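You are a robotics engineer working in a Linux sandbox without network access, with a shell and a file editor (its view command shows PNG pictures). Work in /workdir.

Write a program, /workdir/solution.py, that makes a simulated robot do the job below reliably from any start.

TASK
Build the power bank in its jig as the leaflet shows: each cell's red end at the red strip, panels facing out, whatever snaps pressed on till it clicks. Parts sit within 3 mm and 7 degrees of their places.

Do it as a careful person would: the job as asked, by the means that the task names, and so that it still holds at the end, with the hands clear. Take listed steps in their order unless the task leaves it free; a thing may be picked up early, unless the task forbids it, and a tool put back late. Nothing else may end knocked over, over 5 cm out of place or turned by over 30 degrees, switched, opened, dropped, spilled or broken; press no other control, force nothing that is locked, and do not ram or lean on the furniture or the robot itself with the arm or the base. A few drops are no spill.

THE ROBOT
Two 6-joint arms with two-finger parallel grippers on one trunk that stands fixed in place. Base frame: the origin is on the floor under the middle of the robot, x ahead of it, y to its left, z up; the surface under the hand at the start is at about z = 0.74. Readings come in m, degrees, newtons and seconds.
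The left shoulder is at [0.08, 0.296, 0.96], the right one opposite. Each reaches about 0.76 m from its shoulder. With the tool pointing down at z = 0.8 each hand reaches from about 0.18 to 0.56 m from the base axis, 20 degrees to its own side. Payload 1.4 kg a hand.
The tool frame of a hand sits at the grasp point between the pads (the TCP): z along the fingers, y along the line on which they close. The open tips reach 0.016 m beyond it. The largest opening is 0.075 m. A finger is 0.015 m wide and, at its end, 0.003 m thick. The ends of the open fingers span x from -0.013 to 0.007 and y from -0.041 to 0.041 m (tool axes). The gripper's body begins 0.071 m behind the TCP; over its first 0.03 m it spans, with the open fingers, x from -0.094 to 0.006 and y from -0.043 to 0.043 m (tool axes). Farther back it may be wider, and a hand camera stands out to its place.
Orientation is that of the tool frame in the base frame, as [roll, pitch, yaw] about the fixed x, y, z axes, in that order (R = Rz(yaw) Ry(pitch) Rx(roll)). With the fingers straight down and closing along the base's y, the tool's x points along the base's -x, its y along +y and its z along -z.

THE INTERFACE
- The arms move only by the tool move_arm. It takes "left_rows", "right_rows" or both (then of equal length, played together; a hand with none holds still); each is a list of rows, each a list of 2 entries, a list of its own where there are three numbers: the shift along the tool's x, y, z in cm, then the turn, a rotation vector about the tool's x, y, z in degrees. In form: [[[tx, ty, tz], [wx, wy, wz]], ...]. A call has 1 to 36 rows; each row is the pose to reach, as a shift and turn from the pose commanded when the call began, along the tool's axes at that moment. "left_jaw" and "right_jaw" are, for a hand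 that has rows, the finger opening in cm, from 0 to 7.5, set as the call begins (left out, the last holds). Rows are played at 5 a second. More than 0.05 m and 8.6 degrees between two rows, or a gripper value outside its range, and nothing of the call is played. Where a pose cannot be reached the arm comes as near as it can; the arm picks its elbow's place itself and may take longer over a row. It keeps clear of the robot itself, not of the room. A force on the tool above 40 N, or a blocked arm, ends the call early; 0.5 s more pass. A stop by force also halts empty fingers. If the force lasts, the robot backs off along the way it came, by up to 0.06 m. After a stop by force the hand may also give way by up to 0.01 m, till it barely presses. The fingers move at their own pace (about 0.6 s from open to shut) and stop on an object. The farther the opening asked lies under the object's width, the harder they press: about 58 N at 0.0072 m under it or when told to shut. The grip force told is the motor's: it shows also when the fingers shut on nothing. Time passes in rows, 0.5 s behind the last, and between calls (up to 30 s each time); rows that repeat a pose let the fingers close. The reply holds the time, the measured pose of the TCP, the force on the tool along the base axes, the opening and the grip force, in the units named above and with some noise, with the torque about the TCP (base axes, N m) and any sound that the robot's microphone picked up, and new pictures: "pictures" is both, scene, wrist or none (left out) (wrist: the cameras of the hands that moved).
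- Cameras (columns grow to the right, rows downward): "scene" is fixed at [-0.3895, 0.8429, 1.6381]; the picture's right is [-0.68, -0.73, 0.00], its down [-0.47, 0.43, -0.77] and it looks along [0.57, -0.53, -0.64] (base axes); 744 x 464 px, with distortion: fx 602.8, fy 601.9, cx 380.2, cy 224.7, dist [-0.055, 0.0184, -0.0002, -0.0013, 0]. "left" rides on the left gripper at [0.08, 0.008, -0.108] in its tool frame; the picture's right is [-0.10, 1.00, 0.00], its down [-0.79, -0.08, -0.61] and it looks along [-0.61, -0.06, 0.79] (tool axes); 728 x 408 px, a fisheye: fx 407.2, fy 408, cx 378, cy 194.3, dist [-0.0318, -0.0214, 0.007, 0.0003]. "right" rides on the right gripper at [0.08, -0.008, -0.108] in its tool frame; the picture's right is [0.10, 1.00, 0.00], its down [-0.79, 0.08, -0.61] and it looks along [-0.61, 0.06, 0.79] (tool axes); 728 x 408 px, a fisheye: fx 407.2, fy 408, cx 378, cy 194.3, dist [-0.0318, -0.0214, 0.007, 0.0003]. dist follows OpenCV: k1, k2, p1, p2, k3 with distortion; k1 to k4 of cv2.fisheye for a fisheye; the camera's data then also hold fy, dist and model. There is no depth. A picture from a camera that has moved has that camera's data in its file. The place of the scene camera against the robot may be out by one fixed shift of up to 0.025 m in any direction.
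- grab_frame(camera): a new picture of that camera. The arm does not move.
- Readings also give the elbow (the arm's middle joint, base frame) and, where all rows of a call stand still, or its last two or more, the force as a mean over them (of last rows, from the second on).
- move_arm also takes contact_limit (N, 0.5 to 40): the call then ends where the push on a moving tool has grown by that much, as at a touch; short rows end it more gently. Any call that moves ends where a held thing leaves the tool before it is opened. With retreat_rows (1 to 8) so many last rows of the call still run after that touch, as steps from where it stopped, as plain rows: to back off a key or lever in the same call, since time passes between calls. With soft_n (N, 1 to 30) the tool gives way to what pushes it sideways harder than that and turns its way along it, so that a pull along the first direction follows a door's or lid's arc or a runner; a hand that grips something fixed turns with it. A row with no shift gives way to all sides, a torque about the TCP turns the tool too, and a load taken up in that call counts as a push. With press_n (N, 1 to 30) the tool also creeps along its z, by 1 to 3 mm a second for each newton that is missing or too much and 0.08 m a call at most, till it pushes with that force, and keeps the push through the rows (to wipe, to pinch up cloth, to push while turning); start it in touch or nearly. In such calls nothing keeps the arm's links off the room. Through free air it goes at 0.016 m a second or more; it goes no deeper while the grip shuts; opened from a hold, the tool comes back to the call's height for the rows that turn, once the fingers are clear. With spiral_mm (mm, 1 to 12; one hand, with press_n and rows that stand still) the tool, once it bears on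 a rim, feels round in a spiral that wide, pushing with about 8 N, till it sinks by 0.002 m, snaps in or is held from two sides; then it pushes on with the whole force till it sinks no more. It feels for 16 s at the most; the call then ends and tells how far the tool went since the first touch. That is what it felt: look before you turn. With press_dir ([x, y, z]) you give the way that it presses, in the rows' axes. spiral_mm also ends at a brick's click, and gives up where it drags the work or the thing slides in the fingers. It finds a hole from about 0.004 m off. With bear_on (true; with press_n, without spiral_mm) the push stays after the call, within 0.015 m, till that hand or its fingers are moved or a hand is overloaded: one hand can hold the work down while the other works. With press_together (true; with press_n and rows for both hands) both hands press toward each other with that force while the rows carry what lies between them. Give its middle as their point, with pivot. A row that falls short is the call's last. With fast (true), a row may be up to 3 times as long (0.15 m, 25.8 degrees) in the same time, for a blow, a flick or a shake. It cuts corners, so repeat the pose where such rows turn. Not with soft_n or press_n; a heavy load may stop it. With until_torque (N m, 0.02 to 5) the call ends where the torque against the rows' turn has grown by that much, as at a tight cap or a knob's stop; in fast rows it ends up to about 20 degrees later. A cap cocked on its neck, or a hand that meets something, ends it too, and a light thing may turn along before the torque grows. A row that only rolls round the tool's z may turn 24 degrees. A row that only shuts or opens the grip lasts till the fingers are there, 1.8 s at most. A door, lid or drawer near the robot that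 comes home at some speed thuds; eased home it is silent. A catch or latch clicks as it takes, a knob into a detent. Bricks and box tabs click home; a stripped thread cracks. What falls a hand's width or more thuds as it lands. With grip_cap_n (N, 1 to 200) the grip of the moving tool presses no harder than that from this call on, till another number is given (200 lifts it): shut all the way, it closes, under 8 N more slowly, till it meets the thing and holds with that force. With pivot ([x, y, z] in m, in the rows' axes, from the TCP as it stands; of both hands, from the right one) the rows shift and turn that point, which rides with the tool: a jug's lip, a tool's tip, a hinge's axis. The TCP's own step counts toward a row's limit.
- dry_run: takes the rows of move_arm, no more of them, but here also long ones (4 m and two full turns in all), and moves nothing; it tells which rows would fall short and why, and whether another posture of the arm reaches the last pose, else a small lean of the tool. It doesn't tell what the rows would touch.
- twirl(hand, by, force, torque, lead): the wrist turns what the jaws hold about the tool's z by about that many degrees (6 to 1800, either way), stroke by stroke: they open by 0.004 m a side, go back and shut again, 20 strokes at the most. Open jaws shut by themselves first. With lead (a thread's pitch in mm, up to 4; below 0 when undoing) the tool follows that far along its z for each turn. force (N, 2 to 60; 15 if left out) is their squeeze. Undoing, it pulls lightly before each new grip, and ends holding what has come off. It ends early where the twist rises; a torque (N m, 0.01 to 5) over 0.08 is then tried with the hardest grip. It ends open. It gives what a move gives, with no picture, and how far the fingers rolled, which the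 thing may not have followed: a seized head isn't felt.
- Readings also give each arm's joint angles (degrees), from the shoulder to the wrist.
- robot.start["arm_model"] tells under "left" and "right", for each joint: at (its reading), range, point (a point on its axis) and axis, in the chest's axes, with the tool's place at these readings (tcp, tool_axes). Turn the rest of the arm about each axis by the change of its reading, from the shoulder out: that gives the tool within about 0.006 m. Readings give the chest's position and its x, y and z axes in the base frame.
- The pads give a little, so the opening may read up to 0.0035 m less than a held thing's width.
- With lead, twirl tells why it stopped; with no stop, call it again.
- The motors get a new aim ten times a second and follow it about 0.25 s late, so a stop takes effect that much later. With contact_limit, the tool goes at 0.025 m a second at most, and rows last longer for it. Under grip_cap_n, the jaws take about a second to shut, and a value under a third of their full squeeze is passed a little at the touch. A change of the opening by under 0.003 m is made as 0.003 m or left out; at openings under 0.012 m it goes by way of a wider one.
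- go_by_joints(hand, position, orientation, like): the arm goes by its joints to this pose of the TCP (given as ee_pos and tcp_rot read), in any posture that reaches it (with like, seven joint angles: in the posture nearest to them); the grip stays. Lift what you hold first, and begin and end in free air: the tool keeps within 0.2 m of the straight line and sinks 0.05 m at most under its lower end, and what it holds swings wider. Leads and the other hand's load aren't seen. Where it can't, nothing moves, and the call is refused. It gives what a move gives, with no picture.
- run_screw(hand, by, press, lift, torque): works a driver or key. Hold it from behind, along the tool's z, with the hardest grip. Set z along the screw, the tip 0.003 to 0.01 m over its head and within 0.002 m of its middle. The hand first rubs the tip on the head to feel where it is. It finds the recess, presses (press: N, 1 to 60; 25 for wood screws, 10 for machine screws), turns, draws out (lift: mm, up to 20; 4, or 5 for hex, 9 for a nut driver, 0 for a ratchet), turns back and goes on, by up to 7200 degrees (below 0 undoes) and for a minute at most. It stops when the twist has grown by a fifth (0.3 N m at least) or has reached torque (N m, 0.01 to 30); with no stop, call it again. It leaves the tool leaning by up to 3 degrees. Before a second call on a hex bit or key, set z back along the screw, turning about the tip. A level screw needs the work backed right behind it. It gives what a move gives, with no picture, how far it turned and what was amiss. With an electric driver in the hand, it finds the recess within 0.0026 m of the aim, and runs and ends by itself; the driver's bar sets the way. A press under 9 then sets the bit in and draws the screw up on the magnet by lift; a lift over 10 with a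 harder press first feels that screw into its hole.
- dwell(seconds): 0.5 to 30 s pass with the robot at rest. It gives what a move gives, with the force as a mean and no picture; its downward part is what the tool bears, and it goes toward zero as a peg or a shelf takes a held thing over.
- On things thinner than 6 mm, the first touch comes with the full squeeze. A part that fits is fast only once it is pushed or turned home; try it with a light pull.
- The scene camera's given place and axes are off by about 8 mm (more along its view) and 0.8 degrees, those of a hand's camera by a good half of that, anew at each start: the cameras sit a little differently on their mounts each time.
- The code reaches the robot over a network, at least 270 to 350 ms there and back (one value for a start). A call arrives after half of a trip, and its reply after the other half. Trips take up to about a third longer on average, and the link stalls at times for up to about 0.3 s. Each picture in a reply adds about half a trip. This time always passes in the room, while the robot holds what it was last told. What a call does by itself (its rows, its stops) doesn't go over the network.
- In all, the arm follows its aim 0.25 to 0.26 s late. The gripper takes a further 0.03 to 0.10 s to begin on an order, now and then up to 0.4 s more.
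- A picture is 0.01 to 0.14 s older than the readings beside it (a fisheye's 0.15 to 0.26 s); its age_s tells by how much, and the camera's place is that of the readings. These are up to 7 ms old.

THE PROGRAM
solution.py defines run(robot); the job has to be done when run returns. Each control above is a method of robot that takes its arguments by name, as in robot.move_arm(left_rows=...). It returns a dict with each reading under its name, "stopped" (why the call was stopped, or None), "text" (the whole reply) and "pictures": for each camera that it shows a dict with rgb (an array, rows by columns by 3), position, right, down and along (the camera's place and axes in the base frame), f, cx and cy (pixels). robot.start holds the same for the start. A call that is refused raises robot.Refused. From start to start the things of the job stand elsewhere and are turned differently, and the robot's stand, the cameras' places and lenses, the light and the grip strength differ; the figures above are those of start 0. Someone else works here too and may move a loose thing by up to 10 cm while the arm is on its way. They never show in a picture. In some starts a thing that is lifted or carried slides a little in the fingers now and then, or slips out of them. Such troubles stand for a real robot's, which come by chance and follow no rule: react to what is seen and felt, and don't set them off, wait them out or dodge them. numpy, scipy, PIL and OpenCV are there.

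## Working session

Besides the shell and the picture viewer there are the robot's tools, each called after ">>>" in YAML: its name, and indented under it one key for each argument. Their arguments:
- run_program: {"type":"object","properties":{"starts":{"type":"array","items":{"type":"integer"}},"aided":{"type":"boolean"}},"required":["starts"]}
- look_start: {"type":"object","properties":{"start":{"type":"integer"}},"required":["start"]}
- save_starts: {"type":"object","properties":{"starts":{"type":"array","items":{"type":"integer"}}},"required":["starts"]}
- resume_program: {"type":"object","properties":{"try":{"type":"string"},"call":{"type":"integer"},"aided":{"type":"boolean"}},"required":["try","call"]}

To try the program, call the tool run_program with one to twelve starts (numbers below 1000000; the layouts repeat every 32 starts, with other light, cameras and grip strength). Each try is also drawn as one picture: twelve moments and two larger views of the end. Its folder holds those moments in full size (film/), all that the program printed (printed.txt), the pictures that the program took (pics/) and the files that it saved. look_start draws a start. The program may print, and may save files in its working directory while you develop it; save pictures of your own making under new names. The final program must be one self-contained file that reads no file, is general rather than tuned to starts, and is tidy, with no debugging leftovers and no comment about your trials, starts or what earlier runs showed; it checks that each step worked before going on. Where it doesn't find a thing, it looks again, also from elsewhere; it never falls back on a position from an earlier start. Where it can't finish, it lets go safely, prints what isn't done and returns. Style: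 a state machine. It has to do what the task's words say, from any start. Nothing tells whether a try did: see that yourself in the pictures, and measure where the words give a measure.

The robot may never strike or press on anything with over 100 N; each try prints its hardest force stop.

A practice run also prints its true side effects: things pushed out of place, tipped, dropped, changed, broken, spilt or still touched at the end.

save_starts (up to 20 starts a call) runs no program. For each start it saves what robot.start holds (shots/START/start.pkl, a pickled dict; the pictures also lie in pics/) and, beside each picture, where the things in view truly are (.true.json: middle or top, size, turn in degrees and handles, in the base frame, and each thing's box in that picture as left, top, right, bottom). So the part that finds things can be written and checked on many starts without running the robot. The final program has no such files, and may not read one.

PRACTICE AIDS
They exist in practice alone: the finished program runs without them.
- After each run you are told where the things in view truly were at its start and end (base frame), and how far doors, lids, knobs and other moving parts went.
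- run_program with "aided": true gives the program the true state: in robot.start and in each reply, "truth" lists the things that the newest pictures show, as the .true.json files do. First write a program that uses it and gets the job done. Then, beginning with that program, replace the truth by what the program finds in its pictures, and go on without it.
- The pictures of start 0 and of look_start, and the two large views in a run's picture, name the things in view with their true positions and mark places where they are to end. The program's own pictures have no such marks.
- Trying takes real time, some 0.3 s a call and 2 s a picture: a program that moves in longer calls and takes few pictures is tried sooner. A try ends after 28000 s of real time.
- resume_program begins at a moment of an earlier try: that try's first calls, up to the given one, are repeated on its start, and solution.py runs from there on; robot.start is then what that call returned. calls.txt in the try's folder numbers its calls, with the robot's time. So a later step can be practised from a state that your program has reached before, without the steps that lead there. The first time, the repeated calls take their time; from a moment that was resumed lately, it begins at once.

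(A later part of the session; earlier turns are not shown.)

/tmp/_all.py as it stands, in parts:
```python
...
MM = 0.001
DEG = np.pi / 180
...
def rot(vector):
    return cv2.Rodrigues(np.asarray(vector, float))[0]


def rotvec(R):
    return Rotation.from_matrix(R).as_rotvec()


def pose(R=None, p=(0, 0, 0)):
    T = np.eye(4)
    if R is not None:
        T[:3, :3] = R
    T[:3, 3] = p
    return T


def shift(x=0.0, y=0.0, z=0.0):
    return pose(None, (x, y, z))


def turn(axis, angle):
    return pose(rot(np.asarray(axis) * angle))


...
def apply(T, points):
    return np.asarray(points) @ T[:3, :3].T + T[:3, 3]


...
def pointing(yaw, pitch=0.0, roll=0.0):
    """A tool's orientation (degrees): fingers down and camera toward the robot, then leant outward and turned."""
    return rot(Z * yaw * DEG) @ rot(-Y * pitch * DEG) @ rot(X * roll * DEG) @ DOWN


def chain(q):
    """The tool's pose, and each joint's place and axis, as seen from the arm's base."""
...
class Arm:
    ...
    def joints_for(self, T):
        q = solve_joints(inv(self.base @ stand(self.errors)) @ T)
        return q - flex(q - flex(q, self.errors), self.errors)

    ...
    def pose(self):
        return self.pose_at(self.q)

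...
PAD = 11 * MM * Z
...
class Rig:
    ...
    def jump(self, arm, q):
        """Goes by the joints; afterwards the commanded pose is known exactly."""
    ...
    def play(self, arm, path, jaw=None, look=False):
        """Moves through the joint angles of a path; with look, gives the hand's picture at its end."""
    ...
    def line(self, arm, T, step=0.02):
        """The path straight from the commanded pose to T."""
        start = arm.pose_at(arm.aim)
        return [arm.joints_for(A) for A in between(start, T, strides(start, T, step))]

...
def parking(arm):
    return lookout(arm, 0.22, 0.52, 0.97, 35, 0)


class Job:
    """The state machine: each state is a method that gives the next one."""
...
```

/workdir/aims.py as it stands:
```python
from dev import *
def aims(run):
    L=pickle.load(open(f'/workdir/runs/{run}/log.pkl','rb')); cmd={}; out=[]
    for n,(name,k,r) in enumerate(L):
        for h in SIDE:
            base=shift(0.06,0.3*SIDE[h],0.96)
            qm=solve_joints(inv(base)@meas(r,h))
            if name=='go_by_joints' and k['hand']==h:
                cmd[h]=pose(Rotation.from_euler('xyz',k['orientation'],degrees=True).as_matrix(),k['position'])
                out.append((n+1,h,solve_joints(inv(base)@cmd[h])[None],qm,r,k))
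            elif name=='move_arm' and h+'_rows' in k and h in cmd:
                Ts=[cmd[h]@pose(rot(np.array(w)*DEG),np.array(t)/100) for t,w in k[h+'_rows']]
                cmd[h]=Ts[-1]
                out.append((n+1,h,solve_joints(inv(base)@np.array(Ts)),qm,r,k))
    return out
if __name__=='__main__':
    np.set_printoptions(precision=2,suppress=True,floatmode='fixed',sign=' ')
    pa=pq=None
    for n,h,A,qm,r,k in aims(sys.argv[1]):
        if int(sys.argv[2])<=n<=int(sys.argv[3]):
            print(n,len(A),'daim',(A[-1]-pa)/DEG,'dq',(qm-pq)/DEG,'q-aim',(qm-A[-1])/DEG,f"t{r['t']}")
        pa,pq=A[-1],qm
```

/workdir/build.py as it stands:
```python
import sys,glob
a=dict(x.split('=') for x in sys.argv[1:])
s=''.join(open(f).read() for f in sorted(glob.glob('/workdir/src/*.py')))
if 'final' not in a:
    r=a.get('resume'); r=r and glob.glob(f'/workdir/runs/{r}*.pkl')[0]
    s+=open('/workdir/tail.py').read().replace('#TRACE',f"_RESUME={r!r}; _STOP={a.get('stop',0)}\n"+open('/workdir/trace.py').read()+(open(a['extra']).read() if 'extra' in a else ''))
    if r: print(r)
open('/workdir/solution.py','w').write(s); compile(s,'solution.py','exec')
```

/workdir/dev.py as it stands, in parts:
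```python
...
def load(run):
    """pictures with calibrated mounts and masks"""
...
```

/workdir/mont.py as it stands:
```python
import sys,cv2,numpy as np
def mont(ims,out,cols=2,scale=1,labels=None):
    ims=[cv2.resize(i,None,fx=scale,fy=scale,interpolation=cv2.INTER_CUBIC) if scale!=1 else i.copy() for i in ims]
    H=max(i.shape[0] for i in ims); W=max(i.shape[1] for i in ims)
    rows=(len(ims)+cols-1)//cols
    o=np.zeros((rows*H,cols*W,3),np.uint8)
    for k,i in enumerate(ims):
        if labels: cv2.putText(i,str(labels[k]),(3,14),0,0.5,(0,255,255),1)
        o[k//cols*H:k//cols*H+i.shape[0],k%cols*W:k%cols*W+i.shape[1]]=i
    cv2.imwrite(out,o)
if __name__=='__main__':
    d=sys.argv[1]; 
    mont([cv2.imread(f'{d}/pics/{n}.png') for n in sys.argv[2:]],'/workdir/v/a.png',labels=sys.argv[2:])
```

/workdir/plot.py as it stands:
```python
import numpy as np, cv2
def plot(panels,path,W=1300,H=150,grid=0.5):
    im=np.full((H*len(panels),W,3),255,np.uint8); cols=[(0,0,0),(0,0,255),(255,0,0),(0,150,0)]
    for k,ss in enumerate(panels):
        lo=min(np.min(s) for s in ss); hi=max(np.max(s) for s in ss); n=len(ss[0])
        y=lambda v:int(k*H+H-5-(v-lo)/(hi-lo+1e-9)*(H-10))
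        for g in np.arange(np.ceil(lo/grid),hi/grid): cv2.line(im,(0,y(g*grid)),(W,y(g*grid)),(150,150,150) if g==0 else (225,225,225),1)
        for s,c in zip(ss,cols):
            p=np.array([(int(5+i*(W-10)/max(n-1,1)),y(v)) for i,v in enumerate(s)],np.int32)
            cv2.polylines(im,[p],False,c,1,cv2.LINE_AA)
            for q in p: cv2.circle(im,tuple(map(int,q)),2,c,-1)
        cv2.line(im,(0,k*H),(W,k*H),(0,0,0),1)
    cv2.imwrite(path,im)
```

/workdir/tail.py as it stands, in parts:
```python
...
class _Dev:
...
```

View /workdir/v/a.png

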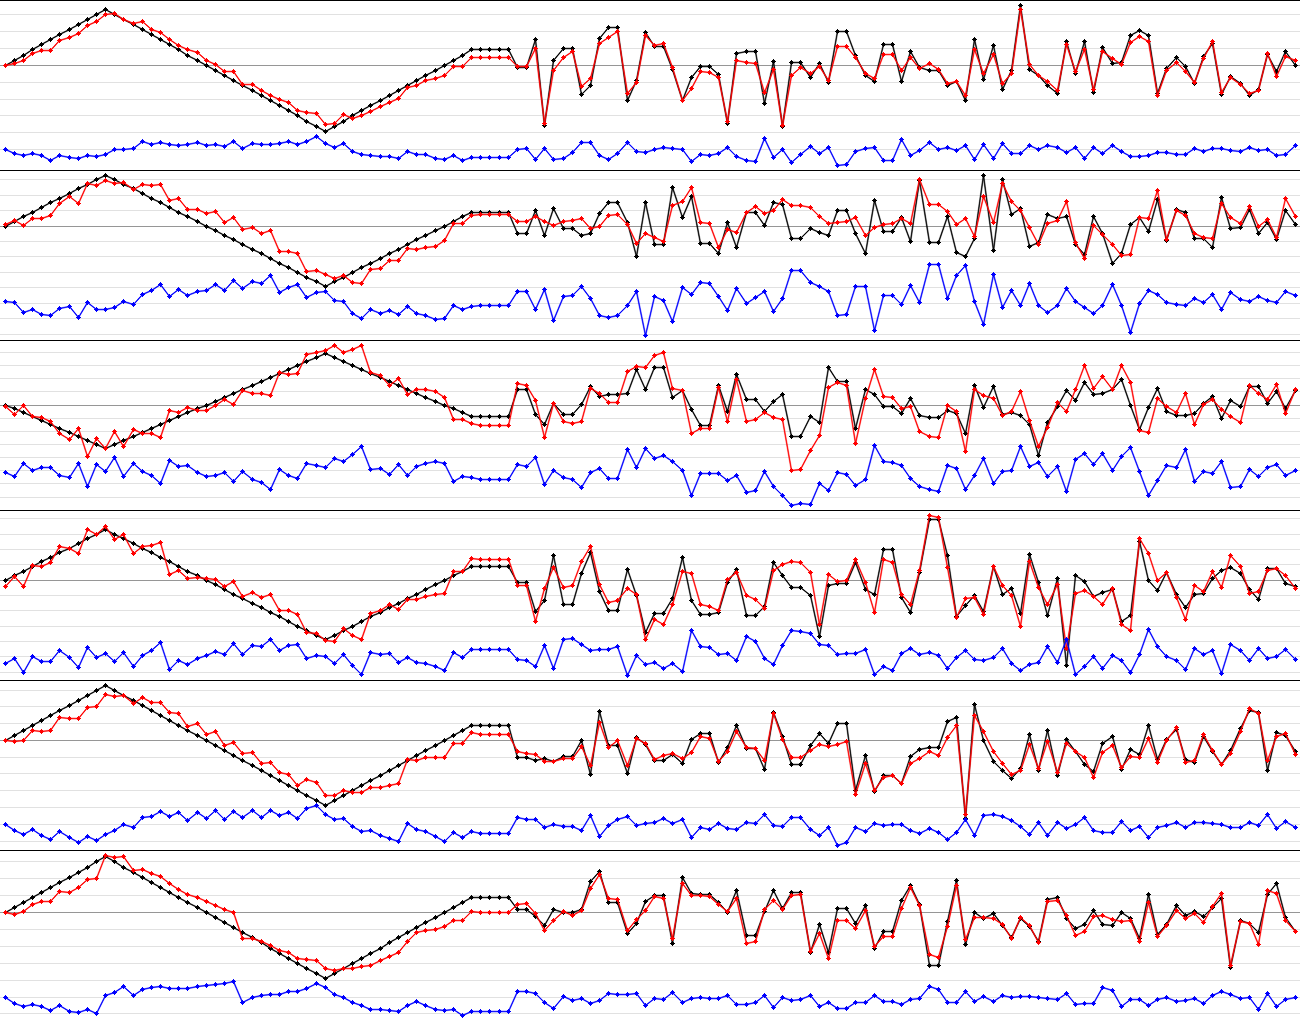

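```bash
cd /workdir && cat > t.py <<'E'
from dev import *
from plot import plot
O=pickle.load(open(f'runs/{sys.argv[1]}/out.pkl','rb'))
A=np.array([o[1][-1] for o in O]); Q=np.array([o[2] for o in O]); J=np.array([o[3] for o in O])
T0=chain(A[0])[0]
def c(q):
    T=chain(q)[0]; return np.r_[(T[:3,3]-T0[:3,3])*1e3,rotvec(T[:3,:3]@T0[:3,:3].T)/DEG]
CA=np.array([c(a) for a in A]); CQ=np.array([c(q) for q in Q])
np.set_printoptions(precision=1,suppress=True,floatmode='fixed',sign=' ')
for i in range(0,56): print(i,CQ[i]-CA[i],'dq',np.round((Q[i]-Q[i-1])/DEG*100).astype(int),J[i],np.array(O[i][5]))
E
python3 t.py 011_start18
```

```text
0 [ 0.9 -0.6 -0.4 -0.1 -0.2  0.0] dq [-13 -24 -67   6  41  56] [ 31.9  56.1  51.2  72.6  89.4  31.9] [-1.7  1.5  0.0]
1 [ 0.8 -0.9  0.4  0.0 -0.3  0.1] dq [  5  12 -30  32  -3  -5] [ 31.8  56.1  51.0  72.9  89.3  31.9] [-2.5  1.9 -0.6]
2 [ 0.9 -1.3  0.6 -0.0 -0.6  0.1] dq [  9 -18  36 -32   3   8] [ 31.7  56.1  51.1  72.8  89.4  31.8] [ 0.9 -0.8 -0.1]
3 [-0.1 -0.6  1.3  0.1 -0.2  0.1] dq [ 21  25 -42  69  31  21] [ 31.5  56.3  50.7  73.5  89.0  31.6] [-2.5  1.1  0.0]
4 [ 0.4 -0.9  1.9  0.1 -0.5  0.1] dq [ 9  0 -6 -2 -5  9] [ 31.4  56.3  50.7  73.4  89.0  31.5] [ 0.6 -1.1 -0.6]
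5 [ 0.1 -1.7  2.2  0.2 -0.6  0.1] dq [  1  10 -15  13   5   1] [ 31.4  56.3  50.7  73.4  89.0  31.5] [-0.3 -0.2  0.3]
6 [-0.2 -0.8  1.9  0.1 -0.2  0.1] dq [ 30  38 -43  52  39  30] [ 31.1  56.8  50.1  74.0  88.7  31.2] [ 5.1 -3.3 -0.9]
7 [ 0.7 -1.6  1.4  0.2 -0.5  0.2] dq [  7  23 -24  -7  -5  -3] [ 31.0  56.9  50.1  73.9  88.7  31.2] [-2.8  1.0 -1.1]
8 [ 0.5 -1.2  1.9  0.2 -0.7  0.2] dq [ 12 -23  40 -17   0  12] [ 30.9  56.8  50.2  73.8  88.7  31.1] [ 0.9 -0.2 -0.2]
9 [ 1.0 -1.2  2.0  0.2 -0.4  0.2] dq [  25   65 -106   79   34   25] [ 30.7  57.3  49.4  74.5  88.3  30.9] [ 4.2 -3.3  1.1]
10 [-0.6 -0.2  0.3  0.4 -0.2  0.3] dq [ 12  -6  68 -17   3   2] [ 30.6  57.3  50.0  74.4  88.3  30.8] [ 1.5 -1.9  0.4]
11 [-0.3 -0.2  1.4  0.2 -0.2 -0.2] dq [ 20  14 -38  28  34  70] [ 30.3  57.4  49.6  74.6  87.9  30.1] [-2.9  1.3  0.5]
12 [-0.7  1.3 -1.0  0.2  0.1 -0.1] dq [  2 -10  66 -43  -3  -8] [ 30.3  57.4  50.2  74.3  88.0  30.2] [-4.9  2.7  0.2]
13 [ 0.3  0.2  0.4 -0.0 -0.0 -0.3] dq [-15   5 -56  15   2   4] [ 30.5  57.5  49.6  74.4  88.0  30.2] [-0.3  0.8  1.8]
14 [ 0.5  0.4 -1.1  0.0 -0.1 -0.0] dq [-12 -23  62 -61 -23 -43] [ 30.6  57.2  50.3  73.8  88.2  30.6] [ 9.4 -4.4  0.7]
15 [ 0.1  1.5 -2.0 -0.0  0.4  0.0] dq [  5  17 -14  23  15   5] [ 30.6  57.3  50.2  74.0  88.1  30.6] [-0.5 -0.2 -0.2]
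16 [-0.3  1.2 -2.1  0.0  0.5 -0.1] dq [-22  -4  -1   1 -13 -12] [ 30.8  57.3  50.2  74.0  88.2  30.7] [-0.6  1.0 -0.7]
17 [-0.4  1.2 -2.2 -0.0  0.7 -0.1] dq [-10   5 -16  11   0 -10] [ 30.9  57.3  50.1  74.0  88.2  30.8] [-0.8  1.2 -0.1]
18 [-0.1  0.8 -3.4 -0.1  0.3 -0.1] dq [ -22  -52  104 -104  -30  -22] [ 31.1  56.8  51.0  73.1  88.5  31.0] [ 2.5 -1.2  0.3]
19 [-0.8  0.8 -4.0 -0.0  0.6 -0.1] dq [-16   7  -7  13  -3 -16] [ 31.2  56.9  51.0  73.2  88.5  31.1] [-0.4  0.3 -0.8]
20 [ 0.3  1.0 -2.7 -0.0  0.2 -0.1] dq [-14 -36  17 -27 -39 -14] [ 31.4  56.6  51.0  73.0  88.9  31.3] [-2.4  1.2 -0.6]
21 [ 0.3  0.9 -2.7 -0.2  0.4 -0.1] dq [ -9   1 -10   4   9  -9] [ 31.5  56.5  51.1  73.0  88.8  31.3] [ 6.5 -3.2  0.6]
22 [ 0.3  0.8 -2.3 -0.0  0.3 -0.2] dq [-22 -13   0  -3 -33 -12] [ 31.7  56.4  51.0  72.9  89.1  31.5] [ 9.5 -5.1 -0.2]
23 [-0.7  0.9 -3.6 -0.1  0.7 -0.2] dq [-12   3  18  -4  11 -12] [ 31.8  56.5  51.2  72.9  89.1  31.6] [ 1.9 -1.0  0.4]
24 [-0.4  1.0 -2.7  0.1  0.4 -0.3] dq [-22 -34  25 -23 -43 -12] [ 32.0  56.1  51.5  72.7  89.5  31.8] [ 8.9 -3.9  0.9]
25 [-0.5  1.7 -3.5  0.1  0.8 -0.2] dq [  0  17 -19  19  11 -10] [ 32.0  56.2  51.4  72.8  89.4  31.8] [-0.4  0.1 -0.2]
26 [-1.0  0.1 -3.4  0.1  0.5  0.2] dq [-37 -39  53 -51 -35 -77] [ 32.4  56.0  51.6  72.5  89.7  32.6] [ 0.8 -1.0 -0.7]
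27 [-0.9  1.0 -3.7  0.1  0.8  0.2] dq [  1   6 -13  15   5   1] [ 32.4  56.0  51.6  72.5  89.7  32.6] [ 2.6 -1.0 -0.3]
28 [-0.1  0.8 -3.0  0.1  0.5  0.1] dq [-19 -20   1 -18 -35  -9] [ 32.6  55.8  51.6  72.4  90.0  32.7] [ 1.6 -1.4  0.2]
29 [-0.6  0.7 -3.6  0.1  0.9  0.1] dq [-13   8  -9   9   5 -13] [ 32.7  55.8  51.6  72.4  90.0  32.8] [ 0.4 -0.5 -0.1]
30 [-1.1  1.6 -2.7  0.1  0.7  0.1] dq [-14 -68  90 -50 -30 -14] [ 32.9  55.2  52.4  71.9  90.3  33.0] [ 2.3 -1.5 -0.6]
31 [-0.7  1.8 -2.9  0.1  0.8  0.1] dq [-7  1 -9 -1 -6 -7] [ 33.0  55.2  52.4  72.0  90.3  33.0] [ 2.2 -0.5 -0.2]
32 [-0.7  1.5 -3.2  0.3  0.7 -0.0] dq [-26  -6   4 -12 -33 -16] [ 33.2  55.1  52.5  71.8  90.6  33.2] [ 3.4 -2.2 -0.3]
33 [-0.7  1.3 -2.3 -0.2  0.6 -0.0] dq [ -5 -59  72 -61  17  -5] [ 33.3  54.5  53.2  71.1  90.5  33.3] [ 9.8 -5.0  0.5]
34 [-0.5  2.4 -3.2 -0.1  0.8 -0.0] dq [-2  2  7 -4 -8 -2] [ 33.3  54.6  53.2  71.1  90.6  33.3] [ 2.5 -1.2  0.3]
35 [-0.7  1.4 -3.3  0.0  0.6 -0.1] dq [-35 -13  10 -20 -39 -24] [ 33.6  54.5  53.2  71.1  91.0  33.6] [ 2.9 -1.3 -0.5]
36 [-1.1  1.0 -2.7  0.1  0.4 -0.0] dq [  4 -12  18  -6   0  -6] [ 33.6  54.3  53.5  70.9  90.9  33.5] [ 3.4 -1.2 -0.1]
37 [-1.1  1.8 -1.6  0.1  0.5  0.2] dq [ 26   9 -27  44  17   5] [ 33.3  54.3  53.3  71.3  90.8  33.5] [-7.1  5.5 -0.5]
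38 [-1.0  0.2 -0.1  0.1 -0.0  0.1] dq [ -9 -22  13 -22  -8   1] [ 33.4  54.3  53.2  71.2  90.9  33.5] [ 0.4 -1.3  0.6]
39 [-1.1 -0.2 -0.2  0.1 -0.2  0.1] dq [  6  -3  16 -14   0   6] [ 33.4  54.3  53.3  71.1  90.9  33.5] [ 1.4 -1.7  0.7]
40 [-0.8 -0.7  1.4  0.1 -0.1  0.2] dq [  13   44 -105   86   17    3] [ 33.2  54.6  52.4  71.9  90.7  33.4] [-1.5  0.7 -0.1]
41 [-0.3 -0.6  2.1  0.2 -0.3  0.2] dq [ 13   3 -12   9   0  13] [ 33.1  54.6  52.5  71.8  90.7  33.2] [-0.2  0.4  0.4]
42 [ 0.2 -0.9  2.1  0.2 -0.5  0.2] dq [ 13  25 -36  19   6  13] [ 33.0  54.9  51.9  72.1  90.6  33.2] [-2.1  1.6  0.6]
43 [ 0.1 -0.8  1.6  0.3 -0.6  0.2] dq [ 11   0  24 -16   6  11] [ 32.8  54.8  52.3  71.9  90.6  33.1] [ 1.0 -0.3  0.2]
44 [ 0.7 -1.2  1.6 -0.2 -0.3  0.2] dq [ 34  41 -58  32  70  34] [ 32.5  55.3  51.6  72.3  89.9  32.7] [ 0.8 -0.6 -0.6]
45 [ 0.2 -0.9  1.7 -0.0 -0.4  0.0] dq [ 7 -6 19  1 -3 26] [ 32.4  55.2  51.9  72.2  89.9  32.4] [ 4.5 -3.0 -0.1]
46 [ 0.0 -0.8  1.6  0.0 -0.4  0.1] dq [15  9 -2 10 11  5] [ 32.3  55.4  51.7  72.5  89.8  32.3] [-1.9  0.1  0.3]
47 [-0.0 -1.4  2.2  0.0 -0.6  0.1] dq [ 3  2 -8  6  0  3] [ 32.2  55.4  51.7  72.4  89.8  32.3] [-0.2 -0.8  0.2]
48 [ 0.6 -1.8  2.0  0.1 -0.8  0.1] dq [ 11  19 -21   3   0  11] [ 32.1  55.6  51.5  72.5  89.8  32.3] [ 2.4 -3.2 -0.2]
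49 [ 0.7 -1.5  1.9  0.0 -0.4  0.2] dq [ 27  57 -85  73  40  17] [ 31.9  56.2  50.6  73.2  89.4  32.1] [-0.3  0.4 -0.1]
50 [ 0.4 -2.4  2.2  0.1 -0.6  0.2] dq [ 0  0  2 -2  0  0] [ 31.9  56.2  50.6  73.2  89.4  32.1] [-1.1 -0.1 -0.5]
51 [-0.4 -1.3  1.7  0.1 -0.2  0.2] dq [ 26  25 -16  42  32  26] [ 31.6  56.4  50.5  73.6  89.1  31.8] [-5.2  2.9 -0.4]
52 [-0.0 -1.5  1.8  0.1 -0.3  0.2] dq [ -1   3 -10  -2  -5  -1] [ 31.6  56.4  50.5  73.5  89.1  31.8] [-2.8  1.5  0.9]
53 [-0.0 -1.5  1.8  0.1 -0.3  0.2] dq [ 0  0  0  0  0  0] [ 31.6  56.4  50.5  73.5  89.1  31.8] [-1.6  1.2  0.2]
54 [-0.0 -1.5  1.8  0.1 -0.3  0.2] dq [ 0  0  0  0  0  0] [ 31.6  56.4  50.5  73.5  89.1  31.8] [-0.9  0.8  0.2]
55 [-0.0 -1.5  1.8  0.1 -0.3  0.2] dq [ 0  0  0  0  0  0] [ 31.6  56.4  50.5  73.5  89.1  31.8] [-2.0  0.7 -0.8]
```

```bash
cd /workdir && cat > t.py <<'E'
from aims import *
from plot import plot
D=[d for d in aims('011_start18') if d[1]=='left'][2:]
np.set_printoptions(precision=2,suppress=True,floatmode='fixed',sign=' ')
for n,h,A,qm,r,k in D[:56]:
    J=np.delete(r['left_joint angles'],2)*DEG; J=np.array([-J[0],J[1],J[2],J[3],np.pi/2-J[4],-J[5]])
    T,pl,ax=chain(qm); F=np.array(r['left_contact_force']); M=np.array(r['left_ft_torque'])
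    tau=-(np.cross(ax,T[:3,3]-pl)@F+ax@M)
    print(n,'J-aim',(J-A[-1])/DEG,'tau',tau,'M',M)
E
python3 t.py | head -60
```

```text
4 J-aim [-0.07  0.00  0.11 -0.37 -0.08 -0.07] tau [-0.13 -0.22 -0.55 -0.52  0.05 -0.05] M [-0.02 -0.01  0.02]
5 J-aim [-0.12 -0.15  0.06 -0.22 -0.13 -0.22] tau [-0.06 -0.57 -0.90 -0.70  0.10 -0.08] M [ 0.02 -0.04  0.00]
6 J-aim [-0.17 -0.30  0.31 -0.47 -0.38 -0.27] tau [ 0.04  0.09  0.28  0.29 -0.05  0.06] M [-0.02  0.01  0.02]
7 J-aim [-0.12 -0.25  0.06  0.08 -0.13 -0.22] tau [ 0.23 -0.27 -0.67 -0.63 -0.01 -0.04] M [ 0.03 -0.04  0.01]
8 J-aim [-0.17 -0.40  0.21 -0.17 -0.28 -0.27] tau [ 0.22 -0.16  0.14  0.27 -0.05  0.09] M [ 0.04 -0.01  0.04]
9 J-aim [-0.32 -0.55  0.36 -0.32 -0.43 -0.42] tau [ 0.15  0.13  0.05 -0.03 -0.04  0.01] M [ 0.01 -0.03  0.00]
10 J-aim [-0.17 -0.20 -0.09  0.13 -0.28 -0.27] tau [-0.09  0.31  1.38  1.53  0.00  0.16] M [-0.01 -0.04  0.01]
11 J-aim [-0.22 -0.25  0.06 -0.12 -0.43 -0.42] tau [ 0.33 -0.81 -0.98 -0.67 -0.06 -0.03] M [ 0.01  0.01  0.01]
12 J-aim [-0.27 -0.50  0.31 -0.37 -0.58 -0.47] tau [-0.16  0.02  0.19  0.23  0.09  0.02] M [ 0.03 -0.03  0.01]
13 J-aim [-0.22 -0.15 -0.34  0.18 -0.33 -0.42] tau [ 0.18  0.97  1.48  1.14 -0.15  0.14] M [ 0.04  0.07 -0.01]
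14 J-aim [-0.27 -0.30  0.41 -0.07 -0.48 -0.47] tau [ 0.33  0.44  0.67  0.54 -0.15  0.08] M [ 0.00 -0.02  0.00]
15 J-aim [-0.12 -0.35  0.16 -0.02 -0.23  0.08] tau [ 0.21 -0.09 -0.65 -0.73 -0.04 -0.03] M [ 0.00 -0.05  0.03]
16 J-aim [ 0.03 -0.20  0.61 -0.17 -0.18  0.13] tau [ 0.20 -0.50 -1.34 -1.29 -0.01 -0.10] M [-0.01 -0.05  0.02]
17 J-aim [-0.02  0.05 -0.14  0.08 -0.03  0.28] tau [-0.17  0.69  0.20 -0.25  0.06 -0.08] M [ 0.02  0.00 -0.05]
18 J-aim [ 0.03 -0.10  0.41 -0.37 -0.08  0.03] tau [-0.70  1.40  2.72  2.37  0.10  0.16] M [ 0.00  0.07 -0.04]
19 J-aim [ 0.18  0.15  0.16 -0.02  0.17  0.18] tau [ 0.21 -0.13 -0.13 -0.07 -0.08 -0.00] M [-0.01  0.01 -0.01]
20 J-aim [ 0.13  0.30  0.01  0.13  0.22  0.23] tau [-0.20 -0.42 -0.41 -0.22  0.10 -0.06] M [-0.01  0.01 -0.02]
21 J-aim [ 0.18  0.45 -0.24  0.28  0.37  0.28] tau [-0.25 -0.19 -0.35 -0.30  0.08 -0.04] M [-0.02  0.01  0.01]
22 J-aim [ 0.13  0.10  0.51 -0.47  0.22  0.23] tau [-0.18  0.43  0.76  0.63  0.04  0.04] M [ 0.01  0.01 -0.01]
23 J-aim [ 0.18  0.35  0.36 -0.22  0.37  0.28] tau [ 0.02 -0.34 -0.24 -0.03 -0.01 -0.05] M [-0.06 -0.03 -0.03]
24 J-aim [ 0.13  0.20  0.21 -0.27  0.12  0.23] tau [ 0.27 -0.55 -0.80 -0.61 -0.11 -0.15] M [-0.08  0.04 -0.10]
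25 J-aim [ 0.18  0.25  0.16 -0.12  0.37  0.38] tau [-0.43  1.04  1.95  1.68  0.09  0.08] M [ 0.01  0.02 -0.06]
26 J-aim [ 0.13  0.30 -0.09 -0.07  0.22  0.33] tau [-0.53  0.98  2.60  2.47  0.03  0.19] M [-0.01  0.14 -0.04]
27 J-aim [ 0.18  0.55 -0.04  0.08  0.37  0.38] tau [-0.08  0.40  0.62  0.48 -0.02  0.00] M [-0.02  0.03 -0.04]
28 J-aim [ 0.13  0.30  0.11  0.03  0.12  0.33] tau [-0.89  1.34  2.56  2.17  0.16  0.18] M [ 0.01  0.11  0.01]
29 J-aim [ 0.28  0.55 -0.14  0.28  0.37  0.48] tau [ 0.05 -0.15 -0.16 -0.10 -0.06  0.02] M [-0.03  0.04  0.02]
30 J-aim [ 0.03  0.50 -0.09  0.13  0.22 -0.17] tau [ 0.21 -0.20  0.13  0.29 -0.06 -0.01] M [ 0.01  0.03 -0.05]
31 J-aim [ 0.18  0.65 -0.24  0.28  0.37 -0.02] tau [-0.31  0.12  0.58  0.61  0.05  0.03] M [-0.01  0.07 -0.01]
32 J-aim [ 0.13  0.60 -0.39  0.33  0.22  0.03] tau [ 0.14  0.30  0.57  0.48 -0.09  0.01] M [-0.02  0.03 -0.05]
33 J-aim [ 0.18  0.75 -0.54  0.48  0.37  0.08] tau [ 0.10  0.03  0.14  0.16 -0.05  0.00] M [-0.02  0.00 -0.02]
34 J-aim [ 0.13  0.30  0.11  0.13  0.22  0.03] tau [-0.05  0.01  0.55  0.65 -0.02  0.06] M [-0.01  0.04 -0.01]
35 J-aim [ 0.18  0.45 -0.04  0.38  0.37  0.18] tau [-0.43  0.13  0.50  0.51  0.11  0.05] M [-0.02  0.02  0.03]
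36 J-aim [ 0.13  0.50 -0.09  0.33  0.22  0.13] tau [-0.07  0.28  0.96  0.97 -0.05  0.07] M [-0.04  0.05 -0.03]
37 J-aim [ 0.18  0.05  0.46 -0.22  0.47  0.18] tau [-0.79  1.28  2.84  2.53  0.23  0.22] M [ 0.08  0.06  0.00]
38 J-aim [ 0.33  0.30  0.31 -0.07  0.52  0.33] tau [-0.20  0.38  0.73  0.61  0.03  0.02] M [ 0.00  0.05 -0.03]
39 J-aim [ 0.18  0.35  0.16  0.08  0.27  0.18] tau [-0.29  0.11  0.70  0.77  0.10  0.04] M [ 0.00  0.00 -0.02]
40 J-aim [ 0.03  0.00  0.61 -0.27  0.22  0.13] tau [-0.47  0.32  0.88  0.84  0.12  0.04] M [-0.02  0.02 -0.01]
41 J-aim [ 0.18 -0.15  0.56 -0.02  0.17 -0.02] tau [-0.08 -1.07 -2.33 -2.06  0.23 -0.29] M [ 0.04 -0.13 -0.04]
42 J-aim [-0.07 -0.30  0.61 -0.27 -0.08 -0.17] tau [ 0.34  0.35  0.38  0.21 -0.16  0.09] M [ 0.01  0.02  0.03]
43 J-aim [-0.22 -0.45  0.86 -0.52 -0.23 -0.32] tau [ 0.27  0.50  0.68  0.46 -0.09  0.05] M [ 0.04  0.00 -0.02]
44 J-aim [-0.17 -0.30  0.11  0.13 -0.18 -0.37] tau [ 0.14 -0.20 -0.43 -0.38 -0.00 -0.03] M [ 0.02 -0.03  0.00]
45 J-aim [-0.22 -0.45  0.36 -0.12 -0.33 -0.32] tau [-0.13  0.10 -0.04 -0.14  0.04  0.02] M [ 0.03  0.02  0.04]
46 J-aim [-0.27 -0.30 -0.09  0.03 -0.38 -0.47] tau [-0.02  0.04 -0.49 -0.60  0.05 -0.08] M [ 0.00 -0.06 -0.01]
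47 J-aim [-0.22 -0.55  0.46 -0.32 -0.53 -0.52] tau [-0.15  0.19  0.30  0.23  0.07  0.01] M [ 0.02 -0.01  0.00]
48 J-aim [-0.07 -0.20 -0.09 -0.07  0.02 -0.27] tau [-0.01 -0.18  0.10  0.23  0.01  0.05] M [ 0.02  0.02  0.02]
49 J-aim [-0.12 -0.45  0.36 -0.32 -0.13 -0.12] tau [-0.10  0.49  1.33  1.27  0.01  0.16] M [ 0.04  0.01  0.03]
50 J-aim [-0.17 -0.40  0.31 -0.17 -0.18 -0.17] tau [ 0.46 -0.05 -0.37 -0.42 -0.13 -0.00] M [ 0.03 -0.01  0.00]
51 J-aim [-0.22 -0.55  0.46 -0.42 -0.33 -0.32] tau [ 0.35  0.08  0.08  0.02 -0.14  0.04] M [ 0.01  0.03  0.00]
52 J-aim [-0.27 -0.50  0.41 -0.47 -0.48 -0.47] tau [ 0.54  0.31  0.91  0.91 -0.22  0.16] M [ 0.01 -0.01  0.02]
53 J-aim [-0.22 -0.05 -0.34  0.08 -0.23 -0.42] tau [-0.10 -0.04 -0.09 -0.06  0.04  0.01] M [-0.02 -0.05  0.03]
54 J-aim [-0.37 -0.20 -0.19 -0.07 -0.38 -0.57] tau [ 0.30 -0.30 -0.32 -0.18 -0.07  0.02] M [ 0.02 -0.03  0.02]
55 J-aim [-0.22 -0.15 -0.14  0.18 -0.23 -0.42] tau [ 0.23 -0.75 -1.53 -1.35  0.01 -0.09] M [ 0.00 -0.07  0.04]
56 J-aim [-0.22 -0.15 -0.14  0.08 -0.23 -0.42] tau [ 0.15  0.07 -0.59 -0.78  0.03 -0.05] M [ 0.06 -0.06  0.02]
57 J-aim [-0.22 -0.15 -0.14  0.08 -0.23 -0.42] tau [-0.02 -0.10 -0.43 -0.46  0.06 -0.06] M [ 0.01 -0.04 -0.01]
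58 J-aim [-0.22 -0.15 -0.14  0.08 -0.23 -0.42] tau [-0.09 -0.01 -0.23 -0.27  0.05 -0.01] M [ 0.00 -0.03  0.03]
59 J-aim [-0.22 -0.15 -0.14  0.08 -0.23 -0.42] tau [ 0.22 -0.53 -0.66 -0.43 -0.06  0.01] M [-0.02 -0.03  0.04]
```

```bash
cd /workdir && cat > t.py <<'E'
from dev import *
O=pickle.load(open(f'runs/{sys.argv[1]}/out.pkl','rb'))
def e(o):
    A,B=chain(o[1][-1])[0],chain(o[2])[0]; return np.r_[(B[:3,3]-A[:3,3])*1e3,rotvec(B[:3,:3]@A[:3,:3].T)/DEG]
np.set_printoptions(precision=2,suppress=True,floatmode='fixed',sign=' ')
for tag in dict.fromkeys(o[0] for o in O):
    E=np.array([e(o) for o in O if o[0]==tag]); print(f'{tag:12s}',len(E),'mean',E.mean(0),'sd',E.std(0))
E
python3 t.py 011_start18
```

```text
stair        52 mean [-0.15  0.07 -0.59  0.07  0.06  0.05] sd [ 0.60  1.18  2.21  0.12  0.50  0.15]
wait         14 mean [-0.57 -1.01 -0.52  0.16  0.05 -0.01] sd [ 0.84  1.15  3.22  0.21  0.39  0.17]
rand         40 mean [-0.04 -0.26 -0.79  0.12  0.05  0.02] sd [ 1.33  1.51  3.22  0.29  0.42  0.20]
slow         20 mean [-0.47  0.06 -0.87  0.11  0.07  0.01] sd [ 0.95  1.26  2.67  0.25  0.28  0.17]
decay        16 mean [-0.36 -0.11 -0.79  0.07  0.11  0.03] sd [ 0.91  0.55  0.99  0.14  0.18  0.11]
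```

```bash
cd /workdir && cat > ex/f2.py <<'E'
def _exp(self):
    rig=self.rig; out=[]
    for arm in sorted(rig.arms, key=lambda arm: -abs(arm.pose[1, 3])):
        rig.jump(arm, arm.joints_for(parking(arm)))
    arm=rig.arms[0]
    rng=np.random.default_rng(0)
    for spot in (0.43,0.04,0.85),:
      T0=pose(pointing(0),spot)
      rig.play(arm,rig.line(arm,T0,0.03)+[arm.joints_for(T0)]*3)
      for name,gp,gr,rows in ('1/.5',1,.5,1),('.6/.3',.6,.3,1),('1/0',1,0,1),('1/.5 slow',1,.5,3),('1.4/1',1.4,1,1):
        for i in range(7):
            T=shift(*rng.normal(size=3)*5*MM)@T0@pose(rot(rng.normal(size=3)*DEG))
            C=T.copy(); E=[]
            rig.play(arm,rig.line(arm,C,2*MM)+[arm.joints_for(C)])
            for k in range(9):
                P=arm.pose; e=np.r_[T[:3,3]-P[:3,3],rotvec(T[:3,:3]@P[:3,:3].T)]; E.append(e*_U)
                if k==8: break
                C=pose(rot(gr*e[3:])@C[:3,:3],C[:3,3]+gp*e[:3])
                rig.play(arm,list(np.linspace(arm.aim,arm.joints_for(C),rows+1)[1:]))
            out.append((name,np.array(E)))
    _pk.dump(out,open('out.pkl','wb'))
Job.overview=_exp
E
python3 build.py extra=ex/f2.py
cat > t.py <<'E'
from dev import *
O=pickle.load(open(f'runs/{sys.argv[1]}/out.pkl','rb'))
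np.set_printoptions(precision=2,suppress=True,floatmode='fixed',sign=' ')
for tag in dict.fromkeys(o[0] for o in O):
    E=np.array([o[1] for o in O if o[0]==tag]); print(tag)
    print(' xy ',np.sqrt((E[...,:2]**2).mean((0,2))));print(' z  ',np.sqrt((E[...,2]**2).mean(0)));print(' rxy',np.sqrt((E[...,3:5]**2).mean((0,2))));print(' yaw',np.sqrt((E[...,5]**2).mean(0)))
    print(' ok .35:',(np.abs(E[...,:2]).max(-1)<.35).mean(0))
E
```

```text
(no output)
```

>>> run_program:
  starts: [18]

```text
start 18: the program ran to its end; ended at 405 s after 318 calls; force stops 0; side effects: none; picture: runs/012_start18/film.png
truly, at the start (base frame, m): black contact strip middle [0.495, 0.296, 0.757], turned -89.0 degrees; red contact strip middle [0.541, 0.297, 0.757], turned -89.0 degrees; white lamp panel middle [0.409, -0.201, 0.76], turned -93.0 degrees; orange port panel middle [0.406, -0.251, 0.76], turned -93.0 degrees; green circuit board middle [0.403, -0.316, 0.761], turned -93.0 degrees; green cell middle [0.34, 0.537, 0.749], turned -152.0 degrees; green cell middle [0.205, 0.276, 0.749], turned -83.0 degrees; green cell middle [0.384, 0.293, 0.757], turned -90.0 degrees; green cell middle [0.39, 0.269, 0.758], turned 91.0 degrees; green cell middle [0.215, 0.134, 0.749], turned -133.0 degrees; green cell middle [0.383, 0.17, 0.757], turned 100.0 degrees; charge display middle [0.593, -0.309, 0.747], turned 149.0 degrees; yellow cell bar middle [0.477, -0.325, 0.758], turned -93.0 degrees; yellow cell bar middle [0.525, -0.327, 0.758], turned -93.0 degrees; power bank lid middle [0.538, 0.01, 0.762], turned -90.0 degrees; red lamp button middle [0.323, -0.359, 0.745], turned -1.0 degrees
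truly, at the end (base frame, m): black contact strip middle [0.495, 0.296, 0.757], turned -89.0 degrees; red contact strip middle [0.541, 0.297, 0.757], turned -89.0 degrees; white lamp panel middle [0.409, -0.201, 0.76], turned -93.0 degrees; orange port panel middle [0.406, -0.251, 0.76], turned -93.0 degrees; green circuit board middle [0.403, -0.316, 0.761], turned -93.0 degrees; green cell middle [0.34, 0.537, 0.749], turned -152.0 degrees; green cell middle [0.205, 0.276, 0.749], turned -83.0 degrees; green cell middle [0.384, 0.293, 0.757], turned -90.0 degrees; green cell middle [0.39, 0.269, 0.758], turned 91.0 degrees; green cell middle [0.215, 0.134, 0.749], turned -133.0 degrees; green cell middle [0.383, 0.17, 0.757], turned 100.0 degrees; charge display middle [0.593, -0.309, 0.747], turned 149.0 degrees; yellow cell bar middle [0.477, -0.325, 0.758], turned -93.0 degrees; yellow cell bar middle [0.525, -0.327, 0.758], turned -93.0 degrees; power bank lid middle [0.538, 0.01, 0.762], turned -90.0 degrees; red lamp button middle [0.323, -0.359, 0.745], turned -1.0 degrees
```

```bash
cd /workdir && python3 t.py 012_start18
```

```text
1/.5
 xy  [ 1.46  0.78  0.67  0.57  0.51  0.36  0.63  0.77  1.13]
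 z   [ 2.69  1.09  0.68  0.82  0.98  0.67  0.85  1.62  2.36]
 rxy [ 0.42  0.19  0.12  0.10  0.13  0.15  0.09  0.17  0.17]
 yaw [ 0.20  0.20  0.10  0.18  0.12  0.09  0.12  0.11  0.14]
 ok .35: [ 0.00  0.00  0.00  0.14  0.29  0.43  0.29  0.14  0.00]
.6/.3
 xy  [ 1.57  1.04  0.81  0.76  0.50  0.53  0.73  0.72  0.88]
 z   [ 2.79  1.93  1.42  0.99  0.81  0.72  1.62  0.95  1.09]
 rxy [ 0.42  0.29  0.20  0.12  0.09  0.12  0.13  0.16  0.22]
 yaw [ 0.18  0.18  0.12  0.16  0.18  0.18  0.15  0.18  0.14]
 ok .35: [ 0.00  0.00  0.14  0.43  0.14  0.43  0.43  0.29  0.14]
1/0
 xy  [ 1.44  1.33  0.91  0.78  0.77  0.38  0.44  0.44  0.76]
 z   [ 3.08  2.23  1.28  0.79  1.56  0.48  0.46  0.43  1.09]
 rxy [ 0.53  0.32  0.34  0.34  0.26  0.29  0.32  0.32  0.33]
 yaw [ 0.18  0.12  0.15  0.11  0.12  0.16  0.13  0.13  0.14]
 ok .35: [ 0.00  0.00  0.29  0.14  0.14  0.43  0.29  0.29  0.29]
1/.5 slow
 xy  [ 0.85  0.58  0.66  0.66  0.69  0.73  0.72  1.30  1.25]
 z   [ 2.49  1.29  0.89  0.70  0.94  1.11  1.41  2.36  2.40]
 rxy [ 0.42  0.28  0.16  0.14  0.18  0.23  0.19  0.34  0.26]
 yaw [ 0.22  0.14  0.11  0.10  0.10  0.18  0.20  0.13  0.17]
 ok .35: [ 0.29  0.57  0.43  0.14  0.14  0.14  0.00  0.14  0.29]
1.4/1
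 xy  [ 0.94  0.58  0.76  0.69  1.30  1.24  1.54  1.86  2.25]
 z   [ 2.68  0.86  1.68  0.62  2.98  2.44  2.91  3.73  5.09]
 rxy [ 0.41  0.15  0.24  0.19  0.29  0.28  0.26  0.31  0.43]
 yaw [ 0.23  0.15  0.13  0.17  0.22  0.14  0.16  0.14  0.09]
 ok .35: [ 0.14  0.14  0.29  0.14  0.00  0.00  0.00  0.00  0.14]
```

```bash
cd /workdir && cat > ex/f3.py <<'E'
def _exp(self):
    rig=self.rig; out=[]
    for arm in sorted(rig.arms, key=lambda arm: -abs(arm.pose[1, 3])):
        rig.jump(arm, arm.joints_for(parking(arm)))
    arm=rig.arms[0]
    def rec(tag,path):
        rig.play(arm,path); out.append((tag,np.array(path),arm.q,np.delete(_Dev.last['left_joint angles'],2),_Dev.last['t'],_Dev.last['left_contact_force']))
    C=pose(pointing(0),(0.46,0.3,0.85))
    rig.play(arm,rig.line(arm,C,0.03)+[arm.joints_for(C)]*3)
    for tag,D in ('x',shift(.25*MM)),('-x',shift(-.25*MM)),('y',shift(y=.25*MM)),('-z',shift(z=-.25*MM)),('pitch',None):
        for i in range(36):
            C=D@C if D is not None else C@turn(Y,0.05*DEG)
            rec(tag,[arm.joints_for(C)])
    _pk.dump(out,open('out.pkl','wb'))
Job.overview=_exp
E
python3 build.py extra=ex/f3.py
cat > t.py <<'E'
from dev import *
from plot import plot
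O=pickle.load(open(f'runs/{sys.argv[1]}/out.pkl','rb'))
A=np.array([o[1][-1] for o in O]); Q=np.array([o[2] for o in O]); J=np.array([o[3] for o in O])
T0=chain(A[0])[0]
def c(q):
    T=chain(q)[0]; return np.r_[(T[:3,3]-T0[:3,3])*1e3,rotvec(T[:3,:3]@T0[:3,:3].T)/DEG]
CA=np.array([c(a) for a in A]); CQ=np.array([c(q) for q in Q])
plot([[CA[:,j],CQ[:,j]] for j in (0,1,2,4)]+[[A[:,j]/DEG,J[:,j]] for j in (1,2,3)],'v/a.png',H=150,grid=1)
E
```

```text
(no output)
```

>>> run_program:
  starts: [18]
  aided: true

```text
start 18: the program ran to its end; ended at 195 s after 183 calls; force stops 0; side effects: none; picture: runs/013_start18/film.png
truly, at the start (base frame, m): black contact strip middle [0.495, 0.296, 0.757], turned -89.0 degrees; red contact strip middle [0.541, 0.297, 0.757], turned -89.0 degrees; white lamp panel middle [0.409, -0.201, 0.76], turned -93.0 degrees; orange port panel middle [0.406, -0.251, 0.76], turned -93.0 degrees; green circuit board middle [0.403, -0.316, 0.761], turned -93.0 degrees; green cell middle [0.34, 0.537, 0.749], turned -152.0 degrees; green cell middle [0.205, 0.276, 0.749], turned -83.0 degrees; green cell middle [0.384, 0.293, 0.757], turned -90.0 degrees; green cell middle [0.39, 0.269, 0.758], turned 91.0 degrees; green cell middle [0.215, 0.134, 0.749], turned -133.0 degrees; green cell middle [0.383, 0.17, 0.757], turned 100.0 degrees; charge display middle [0.593, -0.309, 0.747], turned 149.0 degrees; yellow cell bar middle [0.477, -0.325, 0.758], turned -93.0 degrees; yellow cell bar middle [0.525, -0.327, 0.758], turned -93.0 degrees; power bank lid middle [0.538, 0.01, 0.762], turned -90.0 degrees; red lamp button middle [0.323, -0.359, 0.745], turned -1.0 degrees
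truly, at the end (base frame, m): black contact strip middle [0.495, 0.296, 0.757], turned -89.0 degrees; red contact strip middle [0.541, 0.297, 0.757], turned -89.0 degrees; white lamp panel middle [0.409, -0.201, 0.76], turned -93.0 degrees; orange port panel middle [0.406, -0.251, 0.76], turned -93.0 degrees; green circuit board middle [0.403, -0.316, 0.761], turned -93.0 degrees; green cell middle [0.34, 0.537, 0.749], turned -152.0 degrees; green cell middle [0.205, 0.276, 0.749], turned -83.0 degrees; green cell middle [0.384, 0.293, 0.757], turned -90.0 degrees; green cell middle [0.39, 0.269, 0.758], turned 91.0 degrees; green cell middle [0.215, 0.134, 0.749], turned -133.0 degrees; green cell middle [0.383, 0.17, 0.757], turned 100.0 degrees; charge display middle [0.593, -0.309, 0.747], turned 149.0 degrees; yellow cell bar middle [0.477, -0.325, 0.758], turned -93.0 degrees; yellow cell bar middle [0.525, -0.327, 0.758], turned -93.0 degrees; power bank lid middle [0.538, 0.01, 0.762], turned -90.0 degrees; red lamp button middle [0.323, -0.359, 0.745], turned -1.0 degrees
```

```bash
cd /workdir && python3 t.py 013_start18
```

```text
(no output)
```

View /workdir/v/a.png

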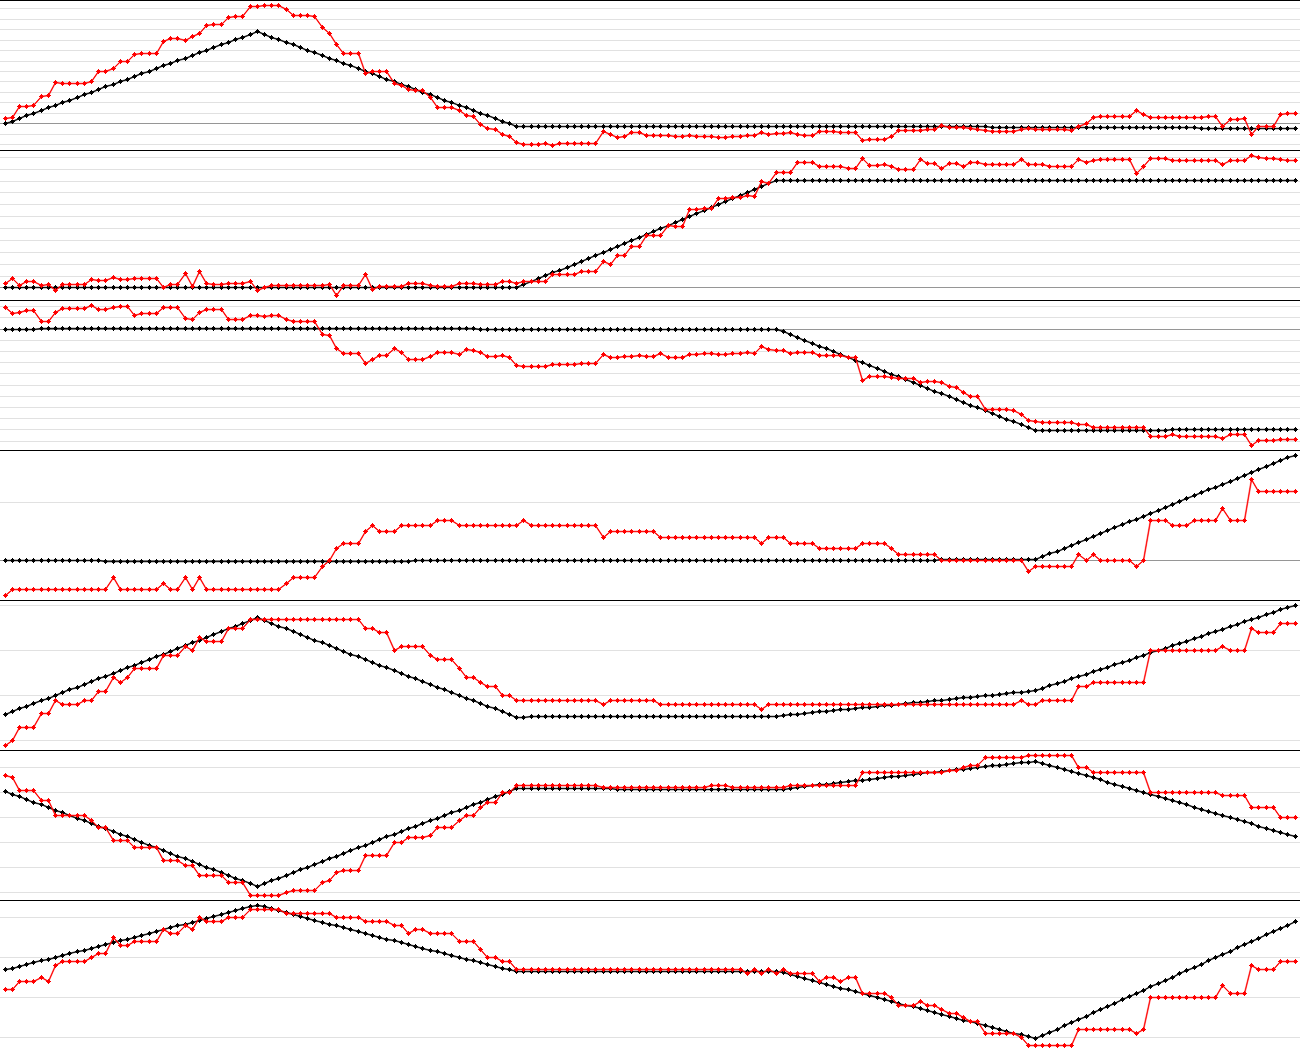

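```bash
cd /workdir && cat > ex/f4.py <<'E'
def _exp(self):
    rig=self.rig; out=[]
    for arm in sorted(rig.arms, key=lambda arm: -abs(arm.pose[1, 3])):
        rig.jump(arm, arm.joints_for(parking(arm)))
    arm=rig.arms[0]
    for spot in (0.43,0.04,0.84),:
      T0=pose(pointing(0),spot)
      rig.play(arm,rig.line(arm,T0,0.03)+[arm.joints_for(T0)]*3)
      for name,gp,gy,trick in ('1 plain',1,0,0),('.6 plain',.6,0,0),('1 trick',1,0,1),('.6 trick',.6,0,1),('.8 trick yaw',.8,.6,1):
        rng=np.random.default_rng(0)
        for i in range(8):
            T=shift(*rng.normal(size=3)*5*MM)@T0@pose(rot(rng.normal(size=3)*DEG*[5,5,20]))
            rig.play(arm,rig.line(arm,shift(*rng.normal(size=2)*4*MM,0.02)@T,0.01))
            C=shift(z=7*MM)@T; E=[]
            rig.play(arm,rig.line(arm,C,2*MM))
            for k in range(11):
                P=arm.pose; e=np.r_[apply(T,PAD*2)-apply(P,PAD*2),rotvec(T[:3,:3]@P[:3,:3].T)]; E.append(e*_U)
                if k==10: break
                d=np.r_[gp*e[:2],-0.8*MM]
                C=pose(rot(gy*e[5]*Z)@C[:3,:3],C[:3,3]+d)
                rig.play(arm,[arm.joints_for(shift(z=0.7*MM)@C)]*trick+[arm.joints_for(C)])
            out.append((name,np.array(E)))
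    _pk.dump(out,open('out.pkl','wb'))
Job.overview=_exp
E
python3 build.py extra=ex/f4.py
cat > t.py <<'E'
from dev import *
O=pickle.load(open(f'runs/{sys.argv[1]}/out.pkl','rb'))
np.set_printoptions(precision=2,suppress=True,floatmode='fixed',sign=' ')
for tag in dict.fromkeys(o[0] for o in O):
    E=np.array([o[1] for o in O if o[0]==tag]); print(tag)
    print(' x  ',np.sqrt((E[...,0]**2).mean(0)));print(' y  ',np.sqrt((E[...,1]**2).mean(0)));print(' z  ',E[...,2].mean(0));print(' yaw',np.sqrt((E[...,5]**2).mean(0)))
    print(' ok .35:',(np.abs(E[...,:2]).max(-1)<.35).mean(0))
print(O[-1][1])
E
```

```text
(no output)
```

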